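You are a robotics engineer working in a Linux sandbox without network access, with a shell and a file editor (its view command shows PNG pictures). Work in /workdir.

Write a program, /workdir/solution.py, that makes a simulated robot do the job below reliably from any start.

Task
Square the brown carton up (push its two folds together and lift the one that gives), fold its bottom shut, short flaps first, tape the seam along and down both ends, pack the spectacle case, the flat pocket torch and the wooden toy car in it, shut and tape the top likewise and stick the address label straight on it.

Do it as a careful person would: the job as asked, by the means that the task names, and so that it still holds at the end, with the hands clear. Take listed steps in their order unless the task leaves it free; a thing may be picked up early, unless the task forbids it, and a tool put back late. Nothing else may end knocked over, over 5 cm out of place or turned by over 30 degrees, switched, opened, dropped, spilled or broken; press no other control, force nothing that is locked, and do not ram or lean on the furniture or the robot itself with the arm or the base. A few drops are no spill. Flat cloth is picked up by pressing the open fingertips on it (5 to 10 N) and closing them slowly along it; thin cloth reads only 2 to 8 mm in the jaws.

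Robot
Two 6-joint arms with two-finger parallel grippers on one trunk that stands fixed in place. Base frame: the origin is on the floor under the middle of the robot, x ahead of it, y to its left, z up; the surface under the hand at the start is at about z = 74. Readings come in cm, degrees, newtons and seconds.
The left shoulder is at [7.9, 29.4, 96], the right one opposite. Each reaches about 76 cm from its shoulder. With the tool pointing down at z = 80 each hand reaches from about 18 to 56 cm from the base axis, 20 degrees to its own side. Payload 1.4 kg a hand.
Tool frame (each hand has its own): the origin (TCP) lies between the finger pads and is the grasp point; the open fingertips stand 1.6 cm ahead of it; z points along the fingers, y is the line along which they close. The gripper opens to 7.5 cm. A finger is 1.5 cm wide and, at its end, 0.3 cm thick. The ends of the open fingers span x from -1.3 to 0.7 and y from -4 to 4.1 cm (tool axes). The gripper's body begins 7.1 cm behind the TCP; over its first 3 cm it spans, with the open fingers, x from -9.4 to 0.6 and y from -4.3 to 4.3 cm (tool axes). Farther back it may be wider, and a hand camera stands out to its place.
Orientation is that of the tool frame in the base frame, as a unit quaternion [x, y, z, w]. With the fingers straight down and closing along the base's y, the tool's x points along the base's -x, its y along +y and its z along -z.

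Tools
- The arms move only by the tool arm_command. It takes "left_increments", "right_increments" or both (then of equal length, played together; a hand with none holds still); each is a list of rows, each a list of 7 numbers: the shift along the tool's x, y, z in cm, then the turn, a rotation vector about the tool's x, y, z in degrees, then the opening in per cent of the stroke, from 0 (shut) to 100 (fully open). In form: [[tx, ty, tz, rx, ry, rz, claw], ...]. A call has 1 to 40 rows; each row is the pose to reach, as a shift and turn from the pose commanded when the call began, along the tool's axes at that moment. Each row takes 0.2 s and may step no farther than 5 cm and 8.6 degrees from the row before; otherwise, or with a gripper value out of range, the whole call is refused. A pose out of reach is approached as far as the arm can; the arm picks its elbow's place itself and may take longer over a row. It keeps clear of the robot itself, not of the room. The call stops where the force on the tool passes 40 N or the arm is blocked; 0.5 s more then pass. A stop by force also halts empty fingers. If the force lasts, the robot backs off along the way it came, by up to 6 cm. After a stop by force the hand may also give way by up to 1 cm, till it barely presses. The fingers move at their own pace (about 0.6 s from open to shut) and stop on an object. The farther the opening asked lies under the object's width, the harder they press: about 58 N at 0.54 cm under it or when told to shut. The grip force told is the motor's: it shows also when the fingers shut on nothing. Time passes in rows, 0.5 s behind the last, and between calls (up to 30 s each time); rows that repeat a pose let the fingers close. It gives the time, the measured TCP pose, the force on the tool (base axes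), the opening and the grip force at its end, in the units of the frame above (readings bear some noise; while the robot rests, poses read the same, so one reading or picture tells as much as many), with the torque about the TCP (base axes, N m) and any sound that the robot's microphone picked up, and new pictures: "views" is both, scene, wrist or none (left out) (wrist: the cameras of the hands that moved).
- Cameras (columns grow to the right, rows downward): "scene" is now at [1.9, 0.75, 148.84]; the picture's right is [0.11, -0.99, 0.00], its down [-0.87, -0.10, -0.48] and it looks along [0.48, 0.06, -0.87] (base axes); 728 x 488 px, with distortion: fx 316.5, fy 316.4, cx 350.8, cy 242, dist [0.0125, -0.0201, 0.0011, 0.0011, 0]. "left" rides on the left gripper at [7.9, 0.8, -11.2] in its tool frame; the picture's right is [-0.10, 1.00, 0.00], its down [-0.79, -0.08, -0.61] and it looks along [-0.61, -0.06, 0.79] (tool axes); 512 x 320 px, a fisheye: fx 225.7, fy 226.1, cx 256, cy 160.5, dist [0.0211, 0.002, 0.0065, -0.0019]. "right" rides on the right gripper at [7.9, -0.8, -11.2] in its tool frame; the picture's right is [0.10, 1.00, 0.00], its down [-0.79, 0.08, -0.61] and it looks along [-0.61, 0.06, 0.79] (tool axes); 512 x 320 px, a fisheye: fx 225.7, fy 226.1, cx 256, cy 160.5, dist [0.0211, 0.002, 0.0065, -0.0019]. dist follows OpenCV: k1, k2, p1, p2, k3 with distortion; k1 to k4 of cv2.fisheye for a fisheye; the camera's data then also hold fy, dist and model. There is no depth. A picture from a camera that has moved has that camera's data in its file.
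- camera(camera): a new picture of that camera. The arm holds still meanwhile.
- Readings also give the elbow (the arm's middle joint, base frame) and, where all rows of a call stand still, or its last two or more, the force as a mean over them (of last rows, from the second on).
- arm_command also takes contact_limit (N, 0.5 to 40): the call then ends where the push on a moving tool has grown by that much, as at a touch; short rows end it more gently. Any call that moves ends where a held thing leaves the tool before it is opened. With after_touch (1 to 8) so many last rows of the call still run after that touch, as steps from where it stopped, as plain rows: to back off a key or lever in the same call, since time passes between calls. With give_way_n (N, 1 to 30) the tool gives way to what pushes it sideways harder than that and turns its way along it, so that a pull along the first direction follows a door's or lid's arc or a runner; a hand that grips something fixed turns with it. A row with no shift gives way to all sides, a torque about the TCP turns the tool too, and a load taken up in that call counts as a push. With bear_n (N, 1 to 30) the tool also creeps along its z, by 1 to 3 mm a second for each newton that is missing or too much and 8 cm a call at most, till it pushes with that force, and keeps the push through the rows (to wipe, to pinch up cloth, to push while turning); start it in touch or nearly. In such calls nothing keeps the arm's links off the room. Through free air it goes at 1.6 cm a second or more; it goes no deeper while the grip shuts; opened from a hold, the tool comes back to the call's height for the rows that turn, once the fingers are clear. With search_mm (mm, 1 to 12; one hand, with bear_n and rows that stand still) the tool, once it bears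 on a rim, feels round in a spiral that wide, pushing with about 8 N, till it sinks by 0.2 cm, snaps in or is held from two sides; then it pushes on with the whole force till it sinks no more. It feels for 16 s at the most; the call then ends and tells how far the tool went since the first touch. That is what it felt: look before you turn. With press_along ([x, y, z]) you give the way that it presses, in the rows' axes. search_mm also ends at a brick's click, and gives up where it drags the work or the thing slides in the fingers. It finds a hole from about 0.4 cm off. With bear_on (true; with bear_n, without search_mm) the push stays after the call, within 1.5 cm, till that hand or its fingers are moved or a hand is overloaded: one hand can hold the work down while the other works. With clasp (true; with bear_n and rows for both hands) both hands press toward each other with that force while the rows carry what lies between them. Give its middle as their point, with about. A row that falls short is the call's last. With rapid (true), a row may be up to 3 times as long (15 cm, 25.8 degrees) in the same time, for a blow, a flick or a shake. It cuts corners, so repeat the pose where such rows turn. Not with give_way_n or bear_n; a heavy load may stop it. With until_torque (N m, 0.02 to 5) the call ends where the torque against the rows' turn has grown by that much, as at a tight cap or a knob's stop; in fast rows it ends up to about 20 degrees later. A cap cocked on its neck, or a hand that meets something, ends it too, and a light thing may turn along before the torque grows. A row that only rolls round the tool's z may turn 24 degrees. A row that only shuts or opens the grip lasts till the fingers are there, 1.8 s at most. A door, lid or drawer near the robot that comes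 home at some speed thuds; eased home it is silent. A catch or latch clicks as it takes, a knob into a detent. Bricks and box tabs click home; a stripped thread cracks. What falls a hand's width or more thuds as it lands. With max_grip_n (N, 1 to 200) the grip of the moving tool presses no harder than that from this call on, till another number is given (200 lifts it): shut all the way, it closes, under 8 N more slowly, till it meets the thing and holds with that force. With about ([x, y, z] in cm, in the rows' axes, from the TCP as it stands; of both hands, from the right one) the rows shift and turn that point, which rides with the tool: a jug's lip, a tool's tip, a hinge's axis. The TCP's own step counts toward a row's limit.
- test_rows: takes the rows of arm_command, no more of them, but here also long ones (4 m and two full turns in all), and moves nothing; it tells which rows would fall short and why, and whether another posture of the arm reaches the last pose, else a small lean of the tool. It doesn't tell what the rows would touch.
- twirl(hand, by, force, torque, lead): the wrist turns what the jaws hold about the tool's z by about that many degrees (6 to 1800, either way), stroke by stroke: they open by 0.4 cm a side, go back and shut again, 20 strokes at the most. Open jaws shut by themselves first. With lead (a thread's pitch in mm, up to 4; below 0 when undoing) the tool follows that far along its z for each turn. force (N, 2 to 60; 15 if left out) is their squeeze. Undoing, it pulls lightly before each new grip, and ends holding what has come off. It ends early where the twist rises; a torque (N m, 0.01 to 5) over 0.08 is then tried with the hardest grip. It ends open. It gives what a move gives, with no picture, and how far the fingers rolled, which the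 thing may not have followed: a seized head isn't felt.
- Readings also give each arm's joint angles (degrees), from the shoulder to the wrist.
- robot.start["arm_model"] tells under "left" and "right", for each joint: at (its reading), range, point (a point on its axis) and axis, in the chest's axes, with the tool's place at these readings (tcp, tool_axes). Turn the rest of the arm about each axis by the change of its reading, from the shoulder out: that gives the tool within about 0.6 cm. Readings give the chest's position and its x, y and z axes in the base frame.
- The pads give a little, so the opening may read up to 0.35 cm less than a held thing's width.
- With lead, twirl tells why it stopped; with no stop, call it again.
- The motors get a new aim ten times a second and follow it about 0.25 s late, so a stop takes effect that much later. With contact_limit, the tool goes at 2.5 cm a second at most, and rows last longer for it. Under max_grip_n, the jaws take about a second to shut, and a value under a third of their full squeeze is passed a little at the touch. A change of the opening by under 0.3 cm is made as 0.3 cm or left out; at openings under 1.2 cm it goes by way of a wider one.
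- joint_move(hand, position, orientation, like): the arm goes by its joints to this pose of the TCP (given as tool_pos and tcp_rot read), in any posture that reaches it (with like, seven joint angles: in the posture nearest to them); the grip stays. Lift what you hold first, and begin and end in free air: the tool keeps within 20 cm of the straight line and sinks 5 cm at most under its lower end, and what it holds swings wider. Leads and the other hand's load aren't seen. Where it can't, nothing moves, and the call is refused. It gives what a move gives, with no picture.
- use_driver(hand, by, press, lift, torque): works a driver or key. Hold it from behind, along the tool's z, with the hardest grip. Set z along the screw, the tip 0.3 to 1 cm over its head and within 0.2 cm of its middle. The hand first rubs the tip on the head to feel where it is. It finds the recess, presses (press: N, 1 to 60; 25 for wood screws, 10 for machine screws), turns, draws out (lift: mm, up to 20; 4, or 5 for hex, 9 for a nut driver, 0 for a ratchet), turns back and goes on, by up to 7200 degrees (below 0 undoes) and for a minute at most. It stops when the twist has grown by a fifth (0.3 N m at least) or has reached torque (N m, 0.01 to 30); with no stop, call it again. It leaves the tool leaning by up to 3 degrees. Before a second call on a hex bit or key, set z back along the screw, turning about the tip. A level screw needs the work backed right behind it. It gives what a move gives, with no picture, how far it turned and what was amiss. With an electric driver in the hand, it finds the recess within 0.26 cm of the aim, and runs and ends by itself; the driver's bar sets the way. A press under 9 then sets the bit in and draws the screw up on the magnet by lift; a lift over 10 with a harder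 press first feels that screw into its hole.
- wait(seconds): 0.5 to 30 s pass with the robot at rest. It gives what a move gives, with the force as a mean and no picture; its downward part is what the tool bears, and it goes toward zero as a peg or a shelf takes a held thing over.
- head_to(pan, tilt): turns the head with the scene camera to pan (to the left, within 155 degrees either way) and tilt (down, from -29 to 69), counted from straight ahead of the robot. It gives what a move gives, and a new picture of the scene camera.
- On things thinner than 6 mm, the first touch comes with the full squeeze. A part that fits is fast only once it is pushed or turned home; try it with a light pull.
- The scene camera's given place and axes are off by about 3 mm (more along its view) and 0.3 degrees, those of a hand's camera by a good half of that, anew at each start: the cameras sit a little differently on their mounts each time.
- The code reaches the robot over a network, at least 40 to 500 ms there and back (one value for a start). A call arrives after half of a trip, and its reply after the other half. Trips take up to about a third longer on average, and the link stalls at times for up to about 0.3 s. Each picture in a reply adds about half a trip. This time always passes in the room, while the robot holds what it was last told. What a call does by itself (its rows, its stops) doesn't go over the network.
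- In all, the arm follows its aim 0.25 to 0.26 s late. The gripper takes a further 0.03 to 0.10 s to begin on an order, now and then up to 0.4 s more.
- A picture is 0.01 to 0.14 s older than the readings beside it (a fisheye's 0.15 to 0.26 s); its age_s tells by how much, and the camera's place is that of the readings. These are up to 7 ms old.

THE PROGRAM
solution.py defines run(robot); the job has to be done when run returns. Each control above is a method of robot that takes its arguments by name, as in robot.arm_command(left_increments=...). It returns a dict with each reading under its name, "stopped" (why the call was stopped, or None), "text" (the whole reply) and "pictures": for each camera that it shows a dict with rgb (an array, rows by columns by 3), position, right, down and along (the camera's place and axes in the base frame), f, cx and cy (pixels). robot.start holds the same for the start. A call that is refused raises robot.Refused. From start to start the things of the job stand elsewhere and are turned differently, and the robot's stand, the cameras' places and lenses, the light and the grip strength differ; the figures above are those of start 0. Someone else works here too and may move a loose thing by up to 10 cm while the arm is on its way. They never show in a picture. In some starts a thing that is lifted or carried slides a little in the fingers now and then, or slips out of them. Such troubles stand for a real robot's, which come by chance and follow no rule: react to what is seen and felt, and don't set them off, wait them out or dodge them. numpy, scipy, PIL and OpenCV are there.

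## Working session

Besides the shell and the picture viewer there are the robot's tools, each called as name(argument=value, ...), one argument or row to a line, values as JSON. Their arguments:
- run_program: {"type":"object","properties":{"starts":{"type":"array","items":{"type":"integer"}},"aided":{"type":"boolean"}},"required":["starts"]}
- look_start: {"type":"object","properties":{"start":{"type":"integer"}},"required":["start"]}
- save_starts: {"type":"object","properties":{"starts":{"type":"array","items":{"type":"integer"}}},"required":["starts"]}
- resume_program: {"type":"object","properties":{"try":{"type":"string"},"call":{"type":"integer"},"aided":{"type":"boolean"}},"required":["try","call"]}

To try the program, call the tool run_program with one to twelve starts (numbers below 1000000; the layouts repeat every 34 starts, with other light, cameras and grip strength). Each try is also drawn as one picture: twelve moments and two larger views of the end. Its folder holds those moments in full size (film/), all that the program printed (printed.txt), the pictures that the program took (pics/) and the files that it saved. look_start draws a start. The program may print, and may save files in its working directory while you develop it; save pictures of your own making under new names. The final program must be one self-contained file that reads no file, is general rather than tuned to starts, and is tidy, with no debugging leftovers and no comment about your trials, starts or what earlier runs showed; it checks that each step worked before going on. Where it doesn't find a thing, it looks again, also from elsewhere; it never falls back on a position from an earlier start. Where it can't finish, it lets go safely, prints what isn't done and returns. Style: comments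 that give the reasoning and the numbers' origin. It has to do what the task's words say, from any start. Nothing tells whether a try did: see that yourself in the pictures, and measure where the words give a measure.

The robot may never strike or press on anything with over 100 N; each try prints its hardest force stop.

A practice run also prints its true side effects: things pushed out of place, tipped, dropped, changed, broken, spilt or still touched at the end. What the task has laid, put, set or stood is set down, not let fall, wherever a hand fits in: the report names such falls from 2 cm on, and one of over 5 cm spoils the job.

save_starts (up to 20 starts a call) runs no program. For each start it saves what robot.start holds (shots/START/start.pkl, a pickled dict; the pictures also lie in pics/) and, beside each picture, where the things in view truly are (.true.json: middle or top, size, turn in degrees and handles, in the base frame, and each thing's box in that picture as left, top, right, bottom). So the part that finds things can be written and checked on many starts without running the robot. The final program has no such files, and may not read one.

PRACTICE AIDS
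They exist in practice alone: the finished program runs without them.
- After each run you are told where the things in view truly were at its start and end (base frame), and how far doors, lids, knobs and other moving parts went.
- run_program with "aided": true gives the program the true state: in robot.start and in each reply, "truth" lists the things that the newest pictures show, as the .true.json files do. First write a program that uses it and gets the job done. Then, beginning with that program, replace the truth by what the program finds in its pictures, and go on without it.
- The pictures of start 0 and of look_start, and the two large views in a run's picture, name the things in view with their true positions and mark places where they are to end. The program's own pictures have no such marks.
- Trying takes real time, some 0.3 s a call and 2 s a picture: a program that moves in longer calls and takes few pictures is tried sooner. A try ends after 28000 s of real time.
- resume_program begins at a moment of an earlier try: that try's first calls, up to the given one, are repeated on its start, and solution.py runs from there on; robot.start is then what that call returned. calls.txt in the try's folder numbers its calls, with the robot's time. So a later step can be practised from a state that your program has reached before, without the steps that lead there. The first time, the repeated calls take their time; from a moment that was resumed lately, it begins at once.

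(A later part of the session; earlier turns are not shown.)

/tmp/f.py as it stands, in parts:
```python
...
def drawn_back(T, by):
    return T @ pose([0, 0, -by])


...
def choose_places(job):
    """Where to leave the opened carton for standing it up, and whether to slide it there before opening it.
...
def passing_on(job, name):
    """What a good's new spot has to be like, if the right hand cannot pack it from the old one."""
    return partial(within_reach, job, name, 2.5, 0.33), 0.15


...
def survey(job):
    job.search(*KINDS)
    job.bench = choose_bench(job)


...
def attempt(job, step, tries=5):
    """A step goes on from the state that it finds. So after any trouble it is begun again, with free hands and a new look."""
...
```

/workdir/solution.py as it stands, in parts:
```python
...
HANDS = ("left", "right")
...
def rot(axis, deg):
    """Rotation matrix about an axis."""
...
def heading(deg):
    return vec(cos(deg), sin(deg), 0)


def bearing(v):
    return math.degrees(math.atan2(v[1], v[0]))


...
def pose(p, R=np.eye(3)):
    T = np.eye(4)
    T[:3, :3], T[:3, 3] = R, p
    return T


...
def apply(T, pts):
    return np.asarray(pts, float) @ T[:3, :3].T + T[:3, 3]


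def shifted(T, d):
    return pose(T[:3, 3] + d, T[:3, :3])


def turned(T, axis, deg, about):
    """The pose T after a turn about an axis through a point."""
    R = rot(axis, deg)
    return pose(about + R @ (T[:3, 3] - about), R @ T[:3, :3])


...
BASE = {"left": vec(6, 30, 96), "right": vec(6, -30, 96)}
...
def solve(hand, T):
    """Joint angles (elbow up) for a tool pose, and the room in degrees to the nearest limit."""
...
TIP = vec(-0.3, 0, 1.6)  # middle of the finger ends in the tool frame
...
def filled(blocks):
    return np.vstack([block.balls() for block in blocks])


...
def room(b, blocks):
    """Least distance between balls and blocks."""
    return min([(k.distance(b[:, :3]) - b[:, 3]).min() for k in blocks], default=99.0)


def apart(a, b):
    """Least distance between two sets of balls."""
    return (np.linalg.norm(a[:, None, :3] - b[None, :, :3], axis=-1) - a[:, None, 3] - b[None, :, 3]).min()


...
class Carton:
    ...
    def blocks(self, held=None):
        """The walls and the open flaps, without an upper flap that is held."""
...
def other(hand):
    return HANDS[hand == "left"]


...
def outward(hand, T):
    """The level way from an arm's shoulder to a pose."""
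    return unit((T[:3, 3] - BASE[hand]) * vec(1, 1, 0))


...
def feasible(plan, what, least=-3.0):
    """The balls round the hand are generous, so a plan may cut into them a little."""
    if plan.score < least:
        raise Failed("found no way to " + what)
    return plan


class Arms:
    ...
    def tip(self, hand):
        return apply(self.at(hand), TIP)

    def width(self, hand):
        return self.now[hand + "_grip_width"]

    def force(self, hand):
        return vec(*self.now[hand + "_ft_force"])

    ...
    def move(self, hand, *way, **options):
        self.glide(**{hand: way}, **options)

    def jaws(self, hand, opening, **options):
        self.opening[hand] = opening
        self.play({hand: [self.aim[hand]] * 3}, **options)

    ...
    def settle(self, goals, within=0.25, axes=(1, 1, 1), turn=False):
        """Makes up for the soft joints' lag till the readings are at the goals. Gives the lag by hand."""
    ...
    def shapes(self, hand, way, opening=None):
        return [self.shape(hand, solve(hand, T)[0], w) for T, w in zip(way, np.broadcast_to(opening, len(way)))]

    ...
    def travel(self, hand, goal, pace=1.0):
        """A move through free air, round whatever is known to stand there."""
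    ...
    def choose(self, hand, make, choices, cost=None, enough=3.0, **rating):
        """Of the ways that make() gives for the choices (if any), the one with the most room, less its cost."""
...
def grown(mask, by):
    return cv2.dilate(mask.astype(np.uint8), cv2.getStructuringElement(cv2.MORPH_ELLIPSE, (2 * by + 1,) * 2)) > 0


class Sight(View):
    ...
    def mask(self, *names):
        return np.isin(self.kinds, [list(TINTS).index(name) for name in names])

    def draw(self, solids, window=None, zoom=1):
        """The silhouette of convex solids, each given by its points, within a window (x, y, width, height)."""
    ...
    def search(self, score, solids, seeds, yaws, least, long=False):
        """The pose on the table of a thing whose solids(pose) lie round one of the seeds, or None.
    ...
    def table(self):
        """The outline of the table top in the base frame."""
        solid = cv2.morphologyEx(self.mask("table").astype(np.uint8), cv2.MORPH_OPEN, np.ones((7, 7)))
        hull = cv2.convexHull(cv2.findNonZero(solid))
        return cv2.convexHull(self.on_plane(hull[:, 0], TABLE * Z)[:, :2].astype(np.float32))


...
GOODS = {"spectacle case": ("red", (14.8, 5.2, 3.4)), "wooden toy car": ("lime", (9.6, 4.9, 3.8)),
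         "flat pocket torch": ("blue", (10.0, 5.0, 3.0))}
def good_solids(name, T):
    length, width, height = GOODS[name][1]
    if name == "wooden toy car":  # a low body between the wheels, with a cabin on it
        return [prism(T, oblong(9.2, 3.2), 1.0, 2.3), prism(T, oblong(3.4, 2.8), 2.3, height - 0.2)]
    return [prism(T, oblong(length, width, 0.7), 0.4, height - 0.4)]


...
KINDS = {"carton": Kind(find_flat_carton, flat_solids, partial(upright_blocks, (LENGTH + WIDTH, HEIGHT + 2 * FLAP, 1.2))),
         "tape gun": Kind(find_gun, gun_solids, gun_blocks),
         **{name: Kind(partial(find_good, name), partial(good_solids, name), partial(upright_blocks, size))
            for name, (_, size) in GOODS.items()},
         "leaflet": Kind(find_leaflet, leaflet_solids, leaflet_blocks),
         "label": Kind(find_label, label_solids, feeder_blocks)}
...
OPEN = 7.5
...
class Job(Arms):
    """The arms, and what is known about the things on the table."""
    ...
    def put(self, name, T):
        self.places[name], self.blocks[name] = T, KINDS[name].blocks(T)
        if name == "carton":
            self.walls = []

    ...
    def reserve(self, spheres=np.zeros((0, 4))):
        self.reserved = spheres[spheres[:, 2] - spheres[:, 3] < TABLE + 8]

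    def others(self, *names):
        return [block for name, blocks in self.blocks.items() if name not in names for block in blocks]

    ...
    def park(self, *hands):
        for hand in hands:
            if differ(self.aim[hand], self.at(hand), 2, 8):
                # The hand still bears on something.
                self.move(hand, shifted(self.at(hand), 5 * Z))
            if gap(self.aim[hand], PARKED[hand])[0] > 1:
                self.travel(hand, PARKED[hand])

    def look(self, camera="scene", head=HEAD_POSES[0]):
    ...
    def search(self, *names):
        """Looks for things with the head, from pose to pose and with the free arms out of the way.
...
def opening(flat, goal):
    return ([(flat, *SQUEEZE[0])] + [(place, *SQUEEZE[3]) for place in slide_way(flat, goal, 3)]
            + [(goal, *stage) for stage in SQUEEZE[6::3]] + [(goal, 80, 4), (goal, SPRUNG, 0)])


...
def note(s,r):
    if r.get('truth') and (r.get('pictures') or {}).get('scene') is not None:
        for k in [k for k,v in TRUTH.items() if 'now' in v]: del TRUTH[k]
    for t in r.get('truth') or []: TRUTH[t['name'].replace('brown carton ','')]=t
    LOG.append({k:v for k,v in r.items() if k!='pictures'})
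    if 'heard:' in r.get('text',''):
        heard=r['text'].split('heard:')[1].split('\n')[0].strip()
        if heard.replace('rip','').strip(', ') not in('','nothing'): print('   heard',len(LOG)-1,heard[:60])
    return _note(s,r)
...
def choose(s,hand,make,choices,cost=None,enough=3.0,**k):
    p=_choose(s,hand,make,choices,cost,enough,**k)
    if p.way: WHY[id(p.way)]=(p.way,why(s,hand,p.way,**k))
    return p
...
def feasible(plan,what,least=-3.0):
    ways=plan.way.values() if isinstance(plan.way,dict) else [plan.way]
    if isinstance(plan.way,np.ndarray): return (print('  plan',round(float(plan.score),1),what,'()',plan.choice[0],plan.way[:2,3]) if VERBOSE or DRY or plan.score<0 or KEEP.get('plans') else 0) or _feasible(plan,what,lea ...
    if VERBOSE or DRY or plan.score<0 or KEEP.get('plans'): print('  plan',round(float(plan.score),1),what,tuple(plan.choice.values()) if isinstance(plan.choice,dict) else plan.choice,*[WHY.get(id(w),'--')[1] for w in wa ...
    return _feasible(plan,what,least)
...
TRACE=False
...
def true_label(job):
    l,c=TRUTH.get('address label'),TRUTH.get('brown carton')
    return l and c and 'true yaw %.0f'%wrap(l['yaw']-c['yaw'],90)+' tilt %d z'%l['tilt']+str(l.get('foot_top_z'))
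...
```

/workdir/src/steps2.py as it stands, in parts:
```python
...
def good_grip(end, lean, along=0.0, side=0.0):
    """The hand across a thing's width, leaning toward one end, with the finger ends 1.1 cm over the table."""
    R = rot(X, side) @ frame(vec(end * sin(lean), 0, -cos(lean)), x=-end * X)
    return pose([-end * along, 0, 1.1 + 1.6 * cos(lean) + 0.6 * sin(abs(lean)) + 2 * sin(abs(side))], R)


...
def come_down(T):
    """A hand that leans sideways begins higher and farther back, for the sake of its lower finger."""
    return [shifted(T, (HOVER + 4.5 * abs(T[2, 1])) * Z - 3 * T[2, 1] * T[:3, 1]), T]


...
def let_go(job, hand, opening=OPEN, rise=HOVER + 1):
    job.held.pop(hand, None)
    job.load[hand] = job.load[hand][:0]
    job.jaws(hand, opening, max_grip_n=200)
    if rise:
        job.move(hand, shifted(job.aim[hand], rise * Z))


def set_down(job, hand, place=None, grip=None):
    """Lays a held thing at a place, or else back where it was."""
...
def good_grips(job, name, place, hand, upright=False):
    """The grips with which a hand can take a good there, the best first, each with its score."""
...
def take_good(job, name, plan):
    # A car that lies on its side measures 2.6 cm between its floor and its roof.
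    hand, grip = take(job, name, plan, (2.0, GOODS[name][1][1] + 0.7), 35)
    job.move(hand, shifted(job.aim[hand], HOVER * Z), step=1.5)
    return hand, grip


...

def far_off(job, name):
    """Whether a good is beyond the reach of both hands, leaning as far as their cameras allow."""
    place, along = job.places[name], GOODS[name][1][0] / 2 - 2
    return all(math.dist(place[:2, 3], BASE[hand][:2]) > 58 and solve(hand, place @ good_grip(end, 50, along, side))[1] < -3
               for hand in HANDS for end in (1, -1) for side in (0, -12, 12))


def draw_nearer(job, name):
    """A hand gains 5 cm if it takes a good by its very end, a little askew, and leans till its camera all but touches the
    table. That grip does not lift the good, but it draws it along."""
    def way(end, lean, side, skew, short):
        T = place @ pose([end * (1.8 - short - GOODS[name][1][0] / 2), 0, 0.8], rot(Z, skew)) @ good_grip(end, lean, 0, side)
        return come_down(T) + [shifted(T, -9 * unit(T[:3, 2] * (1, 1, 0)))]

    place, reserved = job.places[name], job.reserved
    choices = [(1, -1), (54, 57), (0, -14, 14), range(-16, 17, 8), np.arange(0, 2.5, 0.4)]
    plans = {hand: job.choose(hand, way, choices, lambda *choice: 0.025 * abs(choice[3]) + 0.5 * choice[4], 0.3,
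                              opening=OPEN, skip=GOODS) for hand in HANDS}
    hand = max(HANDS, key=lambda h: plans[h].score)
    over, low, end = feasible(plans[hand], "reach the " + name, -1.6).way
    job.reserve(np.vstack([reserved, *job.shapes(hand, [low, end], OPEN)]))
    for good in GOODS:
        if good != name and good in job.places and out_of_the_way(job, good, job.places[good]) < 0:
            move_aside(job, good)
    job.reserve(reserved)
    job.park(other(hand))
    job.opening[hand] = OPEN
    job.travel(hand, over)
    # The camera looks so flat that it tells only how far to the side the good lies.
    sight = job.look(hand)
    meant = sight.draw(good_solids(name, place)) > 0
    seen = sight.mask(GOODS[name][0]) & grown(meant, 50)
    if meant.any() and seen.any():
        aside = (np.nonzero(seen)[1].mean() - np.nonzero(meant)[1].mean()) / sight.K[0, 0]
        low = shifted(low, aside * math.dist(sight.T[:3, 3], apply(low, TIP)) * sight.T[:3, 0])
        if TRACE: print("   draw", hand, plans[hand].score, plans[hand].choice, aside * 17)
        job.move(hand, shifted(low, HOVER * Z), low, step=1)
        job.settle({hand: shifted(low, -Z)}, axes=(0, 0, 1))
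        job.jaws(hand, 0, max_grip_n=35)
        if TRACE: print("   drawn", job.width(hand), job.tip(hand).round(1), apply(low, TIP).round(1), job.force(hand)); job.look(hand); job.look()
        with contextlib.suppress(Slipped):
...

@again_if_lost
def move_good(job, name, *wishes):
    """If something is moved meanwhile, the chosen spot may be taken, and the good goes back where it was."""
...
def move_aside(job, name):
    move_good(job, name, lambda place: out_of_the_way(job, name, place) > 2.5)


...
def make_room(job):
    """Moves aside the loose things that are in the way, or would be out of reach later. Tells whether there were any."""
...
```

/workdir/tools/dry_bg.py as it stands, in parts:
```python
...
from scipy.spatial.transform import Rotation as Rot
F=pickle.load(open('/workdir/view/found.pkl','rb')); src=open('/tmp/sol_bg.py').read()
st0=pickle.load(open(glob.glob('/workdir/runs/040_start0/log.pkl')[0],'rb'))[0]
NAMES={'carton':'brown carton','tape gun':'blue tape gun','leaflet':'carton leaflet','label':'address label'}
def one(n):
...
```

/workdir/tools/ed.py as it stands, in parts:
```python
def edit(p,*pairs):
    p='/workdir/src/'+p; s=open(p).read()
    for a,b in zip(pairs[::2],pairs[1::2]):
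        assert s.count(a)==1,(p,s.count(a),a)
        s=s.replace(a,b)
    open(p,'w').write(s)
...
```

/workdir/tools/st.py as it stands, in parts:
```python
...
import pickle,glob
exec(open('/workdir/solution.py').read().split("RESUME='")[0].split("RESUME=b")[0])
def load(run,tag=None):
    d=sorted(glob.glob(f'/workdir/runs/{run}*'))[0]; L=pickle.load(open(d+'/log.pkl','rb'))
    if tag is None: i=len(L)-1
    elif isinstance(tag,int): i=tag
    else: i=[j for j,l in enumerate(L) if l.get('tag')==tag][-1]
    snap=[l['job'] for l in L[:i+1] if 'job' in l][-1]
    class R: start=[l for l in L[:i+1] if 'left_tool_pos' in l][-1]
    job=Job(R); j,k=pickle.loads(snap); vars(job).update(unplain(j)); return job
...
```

View /tmp/m.png

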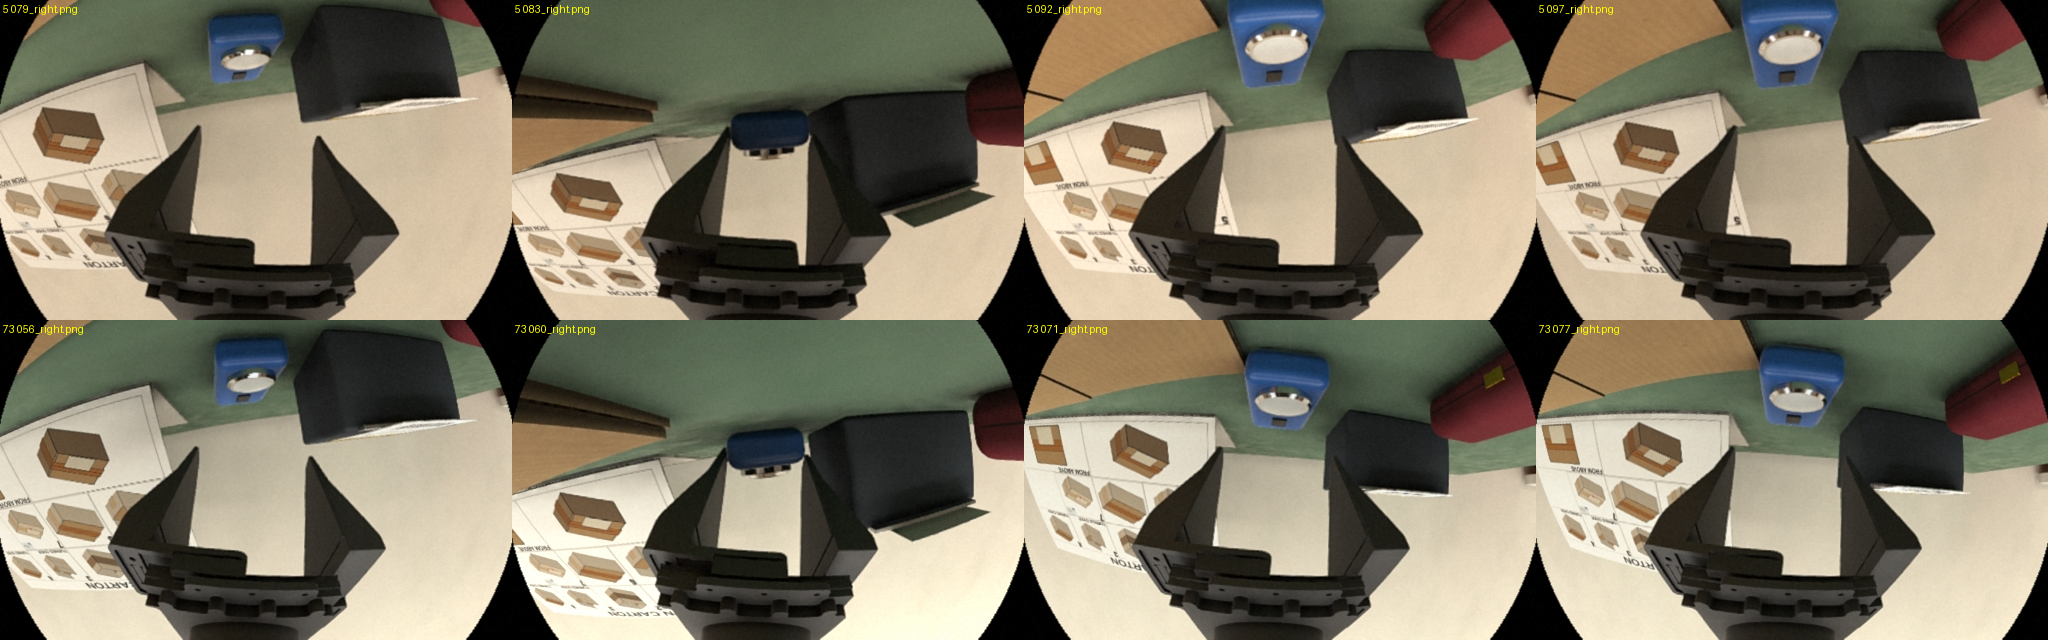

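```bash
cd /workdir; cat > /tmp/e.py <<'EOF'
s=open('/workdir/src/steps2.py').read()
a=s.index('def far_off'); b=s.index('@again_if_lost\ndef move_good')
s=s[:a]+'''def far_off(job, name):
    """Whether a good is beyond the reach of both hands, for any grip that would lift it."""
    place, along = job.places[name], GOODS[name][1][0] / 2 - 2
    return all(math.dist(place[:2, 3], BASE[hand][:2]) > 48
               and solve(hand, come_down(place @ good_grip(end, lean, along, side))[0])[1] < 0
               for hand, end, lean, side in itertools.product(HANDS, (1, -1), (30, 50), (0, -12, 12)))


def drawing_plan(job, name, hand):
    """A hand gains 5 cm if it takes a good by its very end and askew, leaning till its camera all but touches the table.
    Gives its poses above the good, a centimetre over that grip, and 9 cm nearer to the shoulder."""
    def way(end, lean, side, skew, short):
        spot = job.places[name] @ pose([end * (1.8 - short - GOODS[name][1][0] / 2), 0, 0.8], rot(Z, skew))
        T = spot @ good_grip(end, lean, 0, side)
        return come_down(T) + [shifted(T, -9 * outward(hand, T))]

    return job.choose(hand, way, [(1, -1), (30, 42, 50, 54, 57), (0, -14, 14, -24, 24), range(-16, 17, 8), np.arange(0, 2.5, 0.4)],
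                      cost=lambda end, lean, side, skew, short: 0.015 * abs(side) + 0.025 * abs(skew) + 0.5 * short,
                      enough=0.6, opening=OPEN, skip=GOODS)


def draw_nearer(job, name):
    """Draws a good along the table, which asks less of the grip than lifting it."""
    plans = {hand: drawing_plan(job, name, hand) for hand in HANDS}
    hand = max(HANDS, key=lambda h: plans[h].score)
    over, low, end = feasible(plans[hand], "reach the " + name, -1.8).way
    place, reserved, shift = job.places[name], job.reserved, (end - low)[:3, 3]
    swept = job.shapes(hand, [low, end], OPEN) + [filled(KINDS[name].blocks(shifted(place, shift)))]
    job.reserve(np.vstack([reserved, *swept]))
    for good in GOODS:
        if good != name and good in job.places and apart(filled(job.blocks[good]), np.vstack(swept)) < 0.5:
            move_aside(job, good)
    job.reserve(reserved)
    job.park(other(hand))
    job.opening[hand] = OPEN
    job.travel(hand, over)
    # The camera looks so flat that it tells only how far to the side the good lies.
    sight = job.look(hand)
    meant = sight.draw(good_solids(name, place)) > 0
    seen = sight.mask(GOODS[name][0]) & grown(meant, 40)
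    if seen.sum() > 0.2 * meant.sum() > 0:
        aside = (np.nonzero(seen)[1].mean() - np.nonzero(meant)[1].mean()) / sight.K[0, 0]
        low = shifted(low, aside * math.dist(sight.T[:3, 3], apply(low, TIP)) * sight.T[:3, 0] * (1, 1, 0))
        if TRACE: print("   draw", hand, plans[hand].score, plans[hand].choice, aside * 17)
        job.move(hand, come_down(low)[0], low, step=1)
        job.settle({hand: shifted(low, -Z)}, axes=(0, 0, 1))
        job.jaws(hand, 0, max_grip_n=35)
        if TRACE: print("   drawn", job.width(hand), job.tip(hand).round(1), apply(low, TIP).round(1), job.force(hand)); job.look(hand)
        with contextlib.suppress(Slipped):
            job.move(hand, shifted(job.aim[hand], shift + 0.6 * Z), step=0.8)
        let_go(job, hand)
        job.put(name, shifted(place, shift))
    # The camera may have nudged the flat carton.
    job.search(*[thing for thing in ("carton", name) if thing in job.places])


'''+s[b:]
open('/workdir/src/steps2.py','w').write(s)
EOF
python3 /tmp/e.py; ./build e40 > /dev/null; cat > /tmp/t8.py <<'EOF'
import sys,pickle,time; sys.path.insert(0,'/workdir')
from solution import *
FF=pickle.load(open('/workdir/view/found.pkl','rb'))
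st0=pickle.load(open('/workdir/runs/040_start0/log.pkl','rb'))[0]
class R: start=st0
rng=np.random.default_rng(int(sys.argv[1])); cnt={}; t=time.time()
for it in range(170):
    n=it%34; F=FF[n]; job=Job(R); job.outline=F['outline']
    for a,k in {'carton':'brown carton','leaflet':'carton leaflet','label':'address label'}.items(): job.put(a,F[k])
    name=max(GOODS,key=lambda g:F[g][0,3]+rng.uniform(0,8))
    for _ in range(50):
        P=turned(shifted(F[name],rng.uniform(5,10)*heading(rng.uniform(-70,70))),Z,rng.uniform(-10,10),F[name][:3,3])
        if room(filled(KINDS[name].blocks(P)),job.others())>0.5: break
    else: continue
    job.put(name,P)
    best=max((p.score for h in HANDS for p in good_grips(job,name,P,h)),default=-9); far=far_off(job,name)
    d=max(drawing_plan(job,name,h).score for h in HANDS) if best<-2 or far else None
    key=('grip>-2' if best>-2 else 'grip>-4' if best>-4 else 'nogrip', 'far' if far else 'near', None if d is None else d>-1.8)
    cnt[key]=cnt.get(key,0)+1
    if best<-2 and not (far and d>-1.8) or far and d<-1.8: print(n,name,P[:2,3].round(),round(bearing(P[:3,0])),round(best,1),far,round(d,1))
print(cnt,time.time()-t)
EOF
(./py /tmp/t8.py 1 > /tmp/o1 & ./py /tmp/t8.py 2 > /tmp/o2; wait); cat /tmp/o1 /tmp/o2 | sed 's/np.//g'
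```

```text
5 flat pocket torch [82. -6.] 175 -9 True -11.4
32 flat pocket torch [ 74. -29.] 129 -3.4 False 0.2
3 flat pocket torch [60.  3.] 94 -2.1 False 0.4
5 flat pocket torch [85. -3.] 164 -9 True -27.7
13 flat pocket torch [60. -4.] 120 -2.1 False 0.1
3 flat pocket torch [59.  7.] 86 -2.1 False -0.7
5 flat pocket torch [82. -1.] 176 -9 True -17.2
5 flat pocket torch [80. -2.] 173 -9 True -10.0
32 flat pocket torch [ 74. -25.] 140 -2.1 False 0.2
3 flat pocket torch [60.  3.] 93 -2.6 False 0.2
5 flat pocket torch [82. -3.] 166 -9 True -18.6
{('grip>-2', 'near', None): 155, ('nogrip', 'far', False_): 5, ('nogrip', 'far', True_): 4, ('grip>-4', 'near', True_): 6} 8.457194328308105
5 flat pocket torch [84. -2.] 172 -9 True -25.5
13 flat pocket torch [60. -3.] 123 -2.3 False -0.8
5 flat pocket torch [82. -7.] 174 -9 True -9.9
5 flat pocket torch [83. -5.] 169 -9 True -15.6
5 flat pocket torch [82. -7.] 177 -9 True -9.5
11 spectacle case [65. 22.] 37 -2.0 False 0.4
5 flat pocket torch [81. -5.] 177 -9 True -9.6
{('grip>-2', 'near', None): 158, ('nogrip', 'far', False_): 5, ('grip>-4', 'near', True_): 2, ('nogrip', 'far', True_): 5} 7.739703178405762
```

```bash
cd /workdir; cat > /tmp/e.py <<'EOF'
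exec(open('/workdir/tools/ed.py').read())
edit('steps2.py','''    over, low, end = feasible(plans[hand], "reach the " + name, -1.8).way
''','''    if plans[hand].score < -1.8:
        return
    over, low, end = plans[hand].way
''')
EOF
python3 /tmp/e.py; cat > src/e56.py <<'EOF'
def main(job):
    global TRACE; TRACE=1; KEEP['plans']=1
    survey(job); torch,car='flat pocket torch','wooden toy car'
    def tell(n): job.look(); print(n,TRUTH.get(n),job.places[n][:2,3].round(1))
    if job.places[torch][0,3]>68:
        def room_(job):
            choose_places(job)
            for k in range(4):
                if not make_room(job): break
        attempt(job,room_)
        for n in GOODS: tell(n)
    else:
        move_good(job,car,lambda p: 38<p[0,3]<46 and 10<p[1,3]<30 and abs(p[0,0])>.8)
        hand,grip=take_good(job,car,lambda p:('left',good_grips(job,car,p,'left',upright=True)[0].way))
        P=job.held[hand][2]; T=P@grip
        s=max((1,-1),key=lambda s:solve(hand,shifted(turned(T,P[:3,0],s*80,T[:3,3]),3*Z))[1])
        G=turned(T,P[:3,0],s*80,T[:3,3])
        job.move(hand,shifted(G,5*Z)); job.move(hand,shifted(G,2.6*Z),step=1)
        job.held.clear(); job.load[hand]=job.load[hand][:0]; job.jaws(hand,5.2); job.move(hand,drawn_back(job.aim[hand],6),step=3); job.move(hand,shifted(job.aim[hand],8*Z))
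        job.put(car,P); job.search(car); tell(car)
        move_good(job,car,*passing_on(job,car)); tell(car)
        take_good(job,car,lambda p:('right',good_grips(job,car,p,'right',upright=True)[0].way)); print('width',job.width('right')); set_down(job,'right'); tell(car)
EOF
./build e56
```

```text
(no output)
```

run_program(
  starts=[39,107,262,1],
  aided=true,
)

```text
start 39: the program ran to its end; ended at 158 s after 82 calls; force stops 0; side effects: lost torch is still touched; picture: runs/100_start39/film.png
truly, at the start (base frame, cm): spectacle case middle [55.2, 6.1, 75.7], turned -89.0 degrees; brown carton inside top [47.4, -16.9, 82.3], turned -87.0 degrees; flat pocket torch middle [75.2, -2.9, 75.5], turned 169.0 degrees; wooden toy car middle [41.9, 2.9, 75.9], turned 164.0 degrees; address label middle [73.0, 8.7, 81.5], turned -92.0 degrees; brown carton left bottom flap middle [42.9, -14.2, 74.8], turned to 0.0 degrees (shut 90.0, open 0.0); brown carton front bottom flap middle [42.7, -17.2, 74.2], turned to 0.0 degrees (shut 90.0, open 0.0); brown carton back bottom flap middle [43.7, -33.2, 75.1], turned to 0.0 degrees (shut 90.0, open 0.0); brown carton left wall middle [51.6, -13.7, 74.8], turned to 2.0 degrees (shut 90.0, open 0.0); brown carton back wall middle [52.8, -32.6, 75.1], turned to 178.0 degrees (shut 90.0, open 0.0); brown carton left top flap middle [60.4, -13.1, 74.8], turned to 0.0 degrees (shut 90.0, open 0.0)
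truly, at the end (base frame, cm): brown carton middle [51.8, -16.7, 74.2], turned -87.0 degrees; spectacle case middle [59.0, 10.6, 75.7], turned 5.0 degrees; brown carton inside top [47.4, -16.9, 82.3], turned -87.0 degrees; flat pocket torch middle [9.7, -54.6, 100.3], turned 105.0 degrees; wooden toy car middle [39.8, 5.1, 75.9], turned -145.0 degrees
truly, parts that move: brown carton left bottom flap turns from 90 (shut) to 0 (open) degrees: 0 at the start, 0 to 0 on the way, 0 at the end; brown carton front bottom flap turns from 90 (shut) to 0 (open) degrees: 0 at the start, 0 to 0 on the way, 0 at the end; brown carton back bottom flap turns from 90 (shut) to 0 (open) degrees: 0 at the start, 0 to 0 on the way, 0 at the end; brown carton left wall turns from 90 (shut) to 0 (open) degrees: 2 at the start, 2 to 2 on the way, 2 at the end; brown carton back wall turns from 90 (shut) to 0 (open) degrees: 178 at the start, 178 to 178 on the way, 178 at the end; brown carton left top flap turns from 90 (shut) to 0 (open) degrees: 0 at the start, 0 to 0 on the way, 0 at the end; brown carton front top flap turns from 90 (shut) to 0 (open) degrees: 0 at the start, 0 to 0 on the way, 0 at the end; brown carton back top flap turns from 90 (shut) to 0 (open) degrees: 0 at the start, 0 to 0 on the way, 0 at the end

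start 107: the program ran to its end; ended at 187 s after 79 calls; force stops 0; side effects: none; picture: runs/100_start107/film.png
truly, at the start (base frame, cm): spectacle case middle [55.2, 6.1, 75.7], turned -89.0 degrees; brown carton inside top [47.4, -16.9, 82.3], turned -87.0 degrees; flat pocket torch middle [75.2, -2.9, 75.5], turned 169.0 degrees; wooden toy car middle [41.9, 2.9, 75.9], turned 164.0 degrees; address label middle [73.0, 8.7, 81.5], turned -92.0 degrees; brown carton front bottom flap middle [42.7, -17.2, 74.2], turned to 0.0 degrees (shut 90.0, open 0.0); brown carton left bottom flap middle [42.9, -14.2, 74.8], turned to 0.0 degrees (shut 90.0, open 0.0); brown carton back bottom flap middle [43.7, -33.2, 75.1], turned to 0.0 degrees (shut 90.0, open 0.0); brown carton left wall middle [51.6, -13.7, 74.8], turned to 2.0 degrees (shut 90.0, open 0.0); brown carton back wall middle [52.8, -32.6, 75.1], turned to 178.0 degrees (shut 90.0, open 0.0); brown carton left top flap middle [60.4, -13.1, 74.8], turned to 0.0 degrees (shut 90.0, open 0.0); brown carton front top flap middle [60.9, -16.1, 74.2], turned to 0.0 degrees (shut 90.0, open 0.0); brown carton back top flap middle [61.9, -32.1, 75.1], turned to 0.0 degrees (shut 90.0, open 0.0)
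truly, at the end (base frame, cm): brown carton middle [50.5, -17.0, 74.2], turned -80.0 degrees; spectacle case middle [59.0, 11.3, 75.7], turned 5.0 degrees; brown carton inside top [46.1, -17.8, 82.3], turned -80.0 degrees; wooden toy car middle [40.6, 4.5, 75.9], turned -145.0 degrees
truly, parts that move: brown carton front bottom flap turns from 90 (shut) to 0 (open) degrees: 0 at the start, 0 to 0 on the way, 0 at the end; brown carton left bottom flap turns from 90 (shut) to 0 (open) degrees: 0 at the start, 0 to 0 on the way, 0 at the end; brown carton back bottom flap turns from 90 (shut) to 0 (open) degrees: 0 at the start, 0 to 0 on the way, 0 at the end; brown carton left wall turns from 90 (shut) to 0 (open) degrees: 2 at the start, 2 to 2 on the way, 2 at the end; brown carton back wall turns from 90 (shut) to 0 (open) degrees: 178 at the start, 178 to 178 on the way, 178 at the end; brown carton left top flap turns from 90 (shut) to 0 (open) degrees: 0 at the start, 0 to 0 on the way, 0 at the end; brown carton front top flap turns from 90 (shut) to 0 (open) degrees: 0 at the start, 0 to 0 on the way, 0 at the end; brown carton back top flap turns from 90 (shut) to 0 (open) degrees: 0 at the start, 0 to 0 on the way, 0 at the end

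start 262: the program ran to its end; ended at 114 s after 65 calls; force stops 0; side effects: none; picture: runs/100_start262/film.png
truly, at the start (base frame, cm): brown carton middle [52.0, -17.0, 74.2], turned -90.0 degrees; spectacle case middle [55.7, 23.6, 75.7], turned -130.0 degrees; brown carton inside top [47.5, -17.0, 82.3], turned -90.0 degrees; flat pocket torch middle [56.4, 1.4, 75.5], turned -152.0 degrees; wooden toy car middle [37.8, 12.6, 75.9], turned 51.0 degrees; address label middle [71.5, 8.0, 81.5], turned -90.0 degrees; brown carton left bottom flap middle [43.3, -14.0, 74.8], turned to 0.0 degrees (shut 90.0, open 0.0); brown carton front bottom flap middle [42.9, -17.0, 74.2], turned to 0.0 degrees (shut 90.0, open 0.0); brown carton back bottom flap middle [42.9, -33.0, 75.1], turned to 0.0 degrees (shut 90.0, open 0.0); brown carton left wall middle [52.0, -14.0, 74.8], turned to 2.0 degrees (shut 90.0, open 0.0); brown carton back wall middle [52.0, -33.0, 75.1], turned to 178.0 degrees (shut 90.0, open 0.0); brown carton left top flap middle [60.7, -14.0, 74.8], turned to 0.0 degrees (shut 90.0, open 0.0); brown carton front top flap middle [61.1, -17.0, 74.2], turned to 0.0 degrees (shut 90.0, open 0.0); brown carton back top flap middle [61.1, -33.0, 75.1], turned to 0.0 degrees (shut 90.0, open 0.0)
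truly, at the end (base frame, cm): spectacle case middle [57.4, 26.9, 75.7], turned -136.0 degrees; wooden toy car middle [37.0, 4.3, 75.9], turned 91.0 degrees; address label middle [71.5, 8.0, 81.5], turned -90.0 degrees
truly, parts that move: brown carton left bottom flap turns from 90 (shut) to 0 (open) degrees: 0 at the start, 0 to 0 on the way, 0 at the end; brown carton front bottom flap turns from 90 (shut) to 0 (open) degrees: 0 at the start, 0 to 0 on the way, 0 at the end; brown carton back bottom flap turns from 90 (shut) to 0 (open) degrees: 0 at the start, 0 to 0 on the way, 0 at the end; brown carton left wall turns from 90 (shut) to 0 (open) degrees: 2 at the start, 2 to 2 on the way, 2 at the end; brown carton back wall turns from 90 (shut) to 0 (open) degrees: 178 at the start, 178 to 178 on the way, 178 at the end; brown carton left top flap turns from 90 (shut) to 0 (open) degrees: 0 at the start, 0 to 0 on the way, 0 at the end; brown carton front top flap turns from 90 (shut) to 0 (open) degrees: 0 at the start, 0 to 0 on the way, 0 at the end; brown carton back top flap turns from 90 (shut) to 0 (open) degrees: 0 at the start, 0 to 0 on the way, 0 at the end

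start 1: the program ran to its end; ended at 119 s after 67 calls; force stops 0; side effects: none; picture: runs/100_start1/film.png
truly, at the start (base frame, cm): brown carton middle [49.8, -10.0, 74.2], turned -83.0 degrees; spectacle case middle [57.0, 23.7, 75.7], turned -165.0 degrees; brown carton inside top [45.4, -10.5, 82.3], turned -83.0 degrees; flat pocket torch middle [46.6, 11.4, 75.5], turned -27.0 degrees; wooden toy car middle [31.8, 3.1, 75.9], turned -92.0 degrees; address label middle [66.5, 7.7, 81.5], turned -64.0 degrees; brown carton front bottom flap middle [40.7, -11.1, 74.2], turned to 0.0 degrees (shut 90.0, open 0.0); brown carton back bottom flap middle [42.6, -26.9, 75.1], turned to 0.0 degrees (shut 90.0, open 0.0); brown carton left bottom flap middle [40.8, -8.0, 74.8], turned to 0.0 degrees (shut 90.0, open 0.0); brown carton back wall middle [51.7, -25.9, 75.1], turned to 178.0 degrees (shut 90.0, open 0.0); brown carton left wall middle [49.4, -7.0, 74.8], turned to 2.0 degrees (shut 90.0, open 0.0); brown carton front top flap middle [58.9, -8.9, 74.2], turned to 0.0 degrees (shut 90.0, open 0.0); brown carton left top flap middle [58.1, -6.0, 74.8], turned to 0.0 degrees (shut 90.0, open 0.0); brown carton back top flap middle [60.7, -24.8, 75.1], turned to 0.0 degrees (shut 90.0, open 0.0); label feeder middle [68.9, 8.9, 77.7], turned -64.0 degrees; blue tape gun middle [45.8, -54.8, 76.9], turned 24.0 degrees
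truly, at the end (base frame, cm): brown carton middle [49.8, -10.0, 74.2], turned -83.0 degrees; spectacle case middle [57.0, 23.7, 75.7], turned -165.0 degrees; brown carton inside top [45.4, -10.5, 82.3], turned -83.0 degrees; flat pocket torch middle [44.0, 6.2, 75.5], turned -27.0 degrees; wooden toy car middle [28.2, 6.2, 75.9], turned -92.0 degrees; address label middle [66.5, 7.7, 81.5], turned -64.0 degrees
truly, parts that move: brown carton front bottom flap turns from 90 (shut) to 0 (open) degrees: 0 at the start, 0 to 0 on the way, 0 at the end; brown carton back bottom flap turns from 90 (shut) to 0 (open) degrees: 0 at the start, 0 to 0 on the way, 0 at the end; brown carton left bottom flap turns from 90 (shut) to 0 (open) degrees: 0 at the start, 0 to 0 on the way, 0 at the end; brown carton back wall turns from 90 (shut) to 0 (open) degrees: 178 at the start, 178 to 178 on the way, 178 at the end; brown carton left wall turns from 90 (shut) to 0 (open) degrees: 2 at the start, 2 to 2 on the way, 2 at the end; brown carton front top flap turns from 90 (shut) to 0 (open) degrees: 0 at the start, 0 to 0 on the way, 0 at the end; brown carton left top flap turns from 90 (shut) to 0 (open) degrees: 0 at the start, 0 to 0 on the way, 0 at the end; brown carton back top flap turns from 90 (shut) to 0 (open) degrees: 0 at the start, 0 to 0 on the way, 0 at the end
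```

```bash
cd /workdir; for s in 39 107 262 1; do echo == $s; cut -c1-210 runs/100_start$s/printed.txt | grep -v "^  plan.*\(slide\|squeeze\|open\)\|TRUTH\|^ *$" | tail -28; done
```

```text
== 39
== survey #4 t9 cpu1
  plan 1.4 move the spectacle case () left [55. 12.]
  plan 1.2 move the spectacle case () left [55. 12.]
  plan 1.2 move the spectacle case () left [55. 12.]
== moved spectacle case #26 t63 cpu9
  plan 1.9 move the wooden toy car () left [40.  6.]
== moved wooden toy car #43 t93 cpu10
   draw right -0.6135563960543229 (-1, 57, -24, 0, np.float64(0.8)) -0.3185493052848067
#48 t107 r [72.4 -2.6 77.4] e [0.1 0.  0.3] 0 F [-1.  1.  0.] w 4.55 stopped in row 1 (right hand): the held thing left the tool; the commanded pose is now the stopped in row 1 (right hand): the held thing left
Trouble: a move was stopped in row 1 (right hand): the held thing left the tool; the commanded pose is now the measured one
   at #48  ['room_:3591', 'make_room:1682', 'move_aside:1509', 'move_good:1500', 'draw_nearer:1478', 'jaws:552']
   seen [ 52.9 -24.9  75. ] -87 5 moved [-0.2 -0.5] err [ 0.7 -0.3 -0. ] 0 true shear [] tilt 0
Trouble: cannot find the flat pocket torch
   at #57  ['take_stock:3410', 'search:1183']
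   seen [ 52.9 -24.9  75. ] -87 5 moved [-0.1 -0.5] err [ 0.7 -0.3 -0. ] 0 true shear [] tilt 0
Trouble: cannot find the flat pocket torch
   at #64  ['take_stock:3410', 'search:1183']
   seen [ 52.9 -24.9  75. ] -87 5 moved [-0.1 -0.4] err [ 0.7 -0.2 -0. ] 0 true shear [] tilt 0
Trouble: cannot find the flat pocket torch
   at #71  ['take_stock:3410', 'search:1183']
   seen [ 52.9 -24.9  75. ] -87 5 moved [-0.1 -0.5] err [ 0.7 -0.2 -0. ] 0 true shear [] tilt 0
Trouble: cannot find the flat pocket torch
   at #78  ['take_stock:3410', 'search:1183']
spectacle case {'name': 'spectacle case', 'centre': [59.0, 10.6, 75.7], 'size': [14.8, 5.2, 3.4], 'yaw': 5.0, 'tilt': 0, 'foot_top_z': [74.0, 77.4]} [60.  10.4]
wooden toy car {'name': 'wooden toy car', 'centre': [39.8, 5.1, 75.9], 'size': [9.6, 4.9, 3.8], 'yaw': -145.0, 'tilt': 0, 'foot_top_z': [74.0, 77.8]} [40.4  4.8]
flat pocket torch {'name': 'flat pocket torch', 'centre': [9.7, -54.6, 100.3], 'size': [10.0, 5.0, 3.0], 'yaw': 105.0, 'tilt': 52, 'foot_top_z': [95.1, 105.5]} [76.2 -3.2]
== 107
== survey #4 t9 cpu1
  plan 1.4 move the spectacle case () left [55. 12.]
  plan 1.2 move the spectacle case () left [55. 12.]
  plan 1.2 move the spectacle case () left [55. 12.]
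== moved spectacle case #26 t66 cpu8
  plan 2.0 move the wooden toy car () left [40.  6.]
== moved wooden toy car #44 t101 cpu9
   draw right -0.3132175846349503 (-1, 57, -24, 8, np.float64(0.0)) -0.3769386605088578
   drawn 4.41 [74.3 -2.1 77.2] [73.8 -2.2 77.5] [1.2 0.2 3.3]
  plan 0.1 move the flat pocket torch () right [43. 15.]
  plan 0.1 move the flat pocket torch () right [43. 15.]
== moved flat pocket torch #75 t179 cpu10
spectacle case {'name': 'spectacle case', 'centre': [59.0, 11.3, 75.7], 'size': [14.8, 5.2, 3.4], 'yaw': 5.0, 'tilt': 0, 'foot_top_z': [74.0, 77.4]} [59.5 11.7]
wooden toy car {'name': 'wooden toy car', 'centre': [40.6, 4.5, 75.9], 'size': [9.6, 4.9, 3.8], 'yaw': -145.0, 'tilt': 0, 'foot_top_z': [74.0, 77.8]} [40.8  4.6]
flat pocket torch {'name': 'flat pocket torch', 'centre': [43.0, 15.1, 75.5], 'size': [10.0, 5.0, 3.0], 'yaw': -180.0, 'tilt': 0, 'foot_top_z': [74.0, 77.0]} [43.2 15.5]
== 262
== survey #4 t7 cpu1
  plan 2.0 move the wooden toy car () left [40. 12.]
== moved wooden toy car #20 t33 cpu2
   heard 32 thud
wooden toy car {'name': 'wooden toy car', 'centre': [37.5, 18.0, 75.9], 'size': [9.6, 4.9, 3.8], 'yaw': 114.0, 'tilt': 0, 'foot_top_z': [74.0, 77.8]} [37.6 17.9]
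  plan 1.4 move the wooden toy car () left [37.  3.]
== moved wooden toy car #50 t84 cpu2
wooden toy car {'name': 'wooden toy car', 'centre': [37.2, 4.0, 75.9], 'size': [9.6, 4.9, 3.8], 'yaw': 92.0, 'tilt': 0, 'foot_top_z': [74.0, 77.8]} [37.4  4. ]
width 3.36
wooden toy car {'name': 'wooden toy car', 'centre': [37.0, 4.3, 75.9], 'size': [9.6, 4.9, 3.8], 'yaw': 91.0, 'tilt': 0, 'foot_top_z': [74.0, 77.8]} [36.8  4.6]
== 1
== survey #4 t8 cpu1
  plan 1.7 move the wooden toy car () left [40. 24.]
  plan 1.7 move the wooden toy car () left [40. 24.]
== moved wooden toy car #22 t38 cpu2
  !! margin 33 left -8.7 [-46.  57.  -7.  97.  71. -59.] main
#33 t58 l [37.  19.2 83. ] e [ 0.   0.3 -5.3] 1 F [ 1. -2. -2.] w 5.17  left hand out of reach, approached as far as the arm can: row 2 (row 2: joint 4 at its end (1 is at the shoulder); short by 1.1 cm and 1.0
wooden toy car {'name': 'wooden toy car', 'centre': [35.3, 33.7, 75.9], 'size': [9.6, 4.9, 3.8], 'yaw': 6.0, 'tilt': 180, 'foot_top_z': [74.0, 77.8]} [35.9 34.8]
  plan 1.6 move the wooden toy car () left [28.  6.]
== moved wooden toy car #52 t90 cpu4
wooden toy car {'name': 'wooden toy car', 'centre': [28.0, 6.1, 75.9], 'size': [9.6, 4.9, 3.8], 'yaw': -91.0, 'tilt': 180, 'foot_top_z': [74.0, 77.8]} [28.4  6.9]
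width 4.75
wooden toy car {'name': 'wooden toy car', 'centre': [28.2, 6.2, 75.9], 'size': [9.6, 4.9, 3.8], 'yaw': -92.0, 'tilt': 180, 'foot_top_z': [74.0, 77.8]} [27.2  7.2]
```

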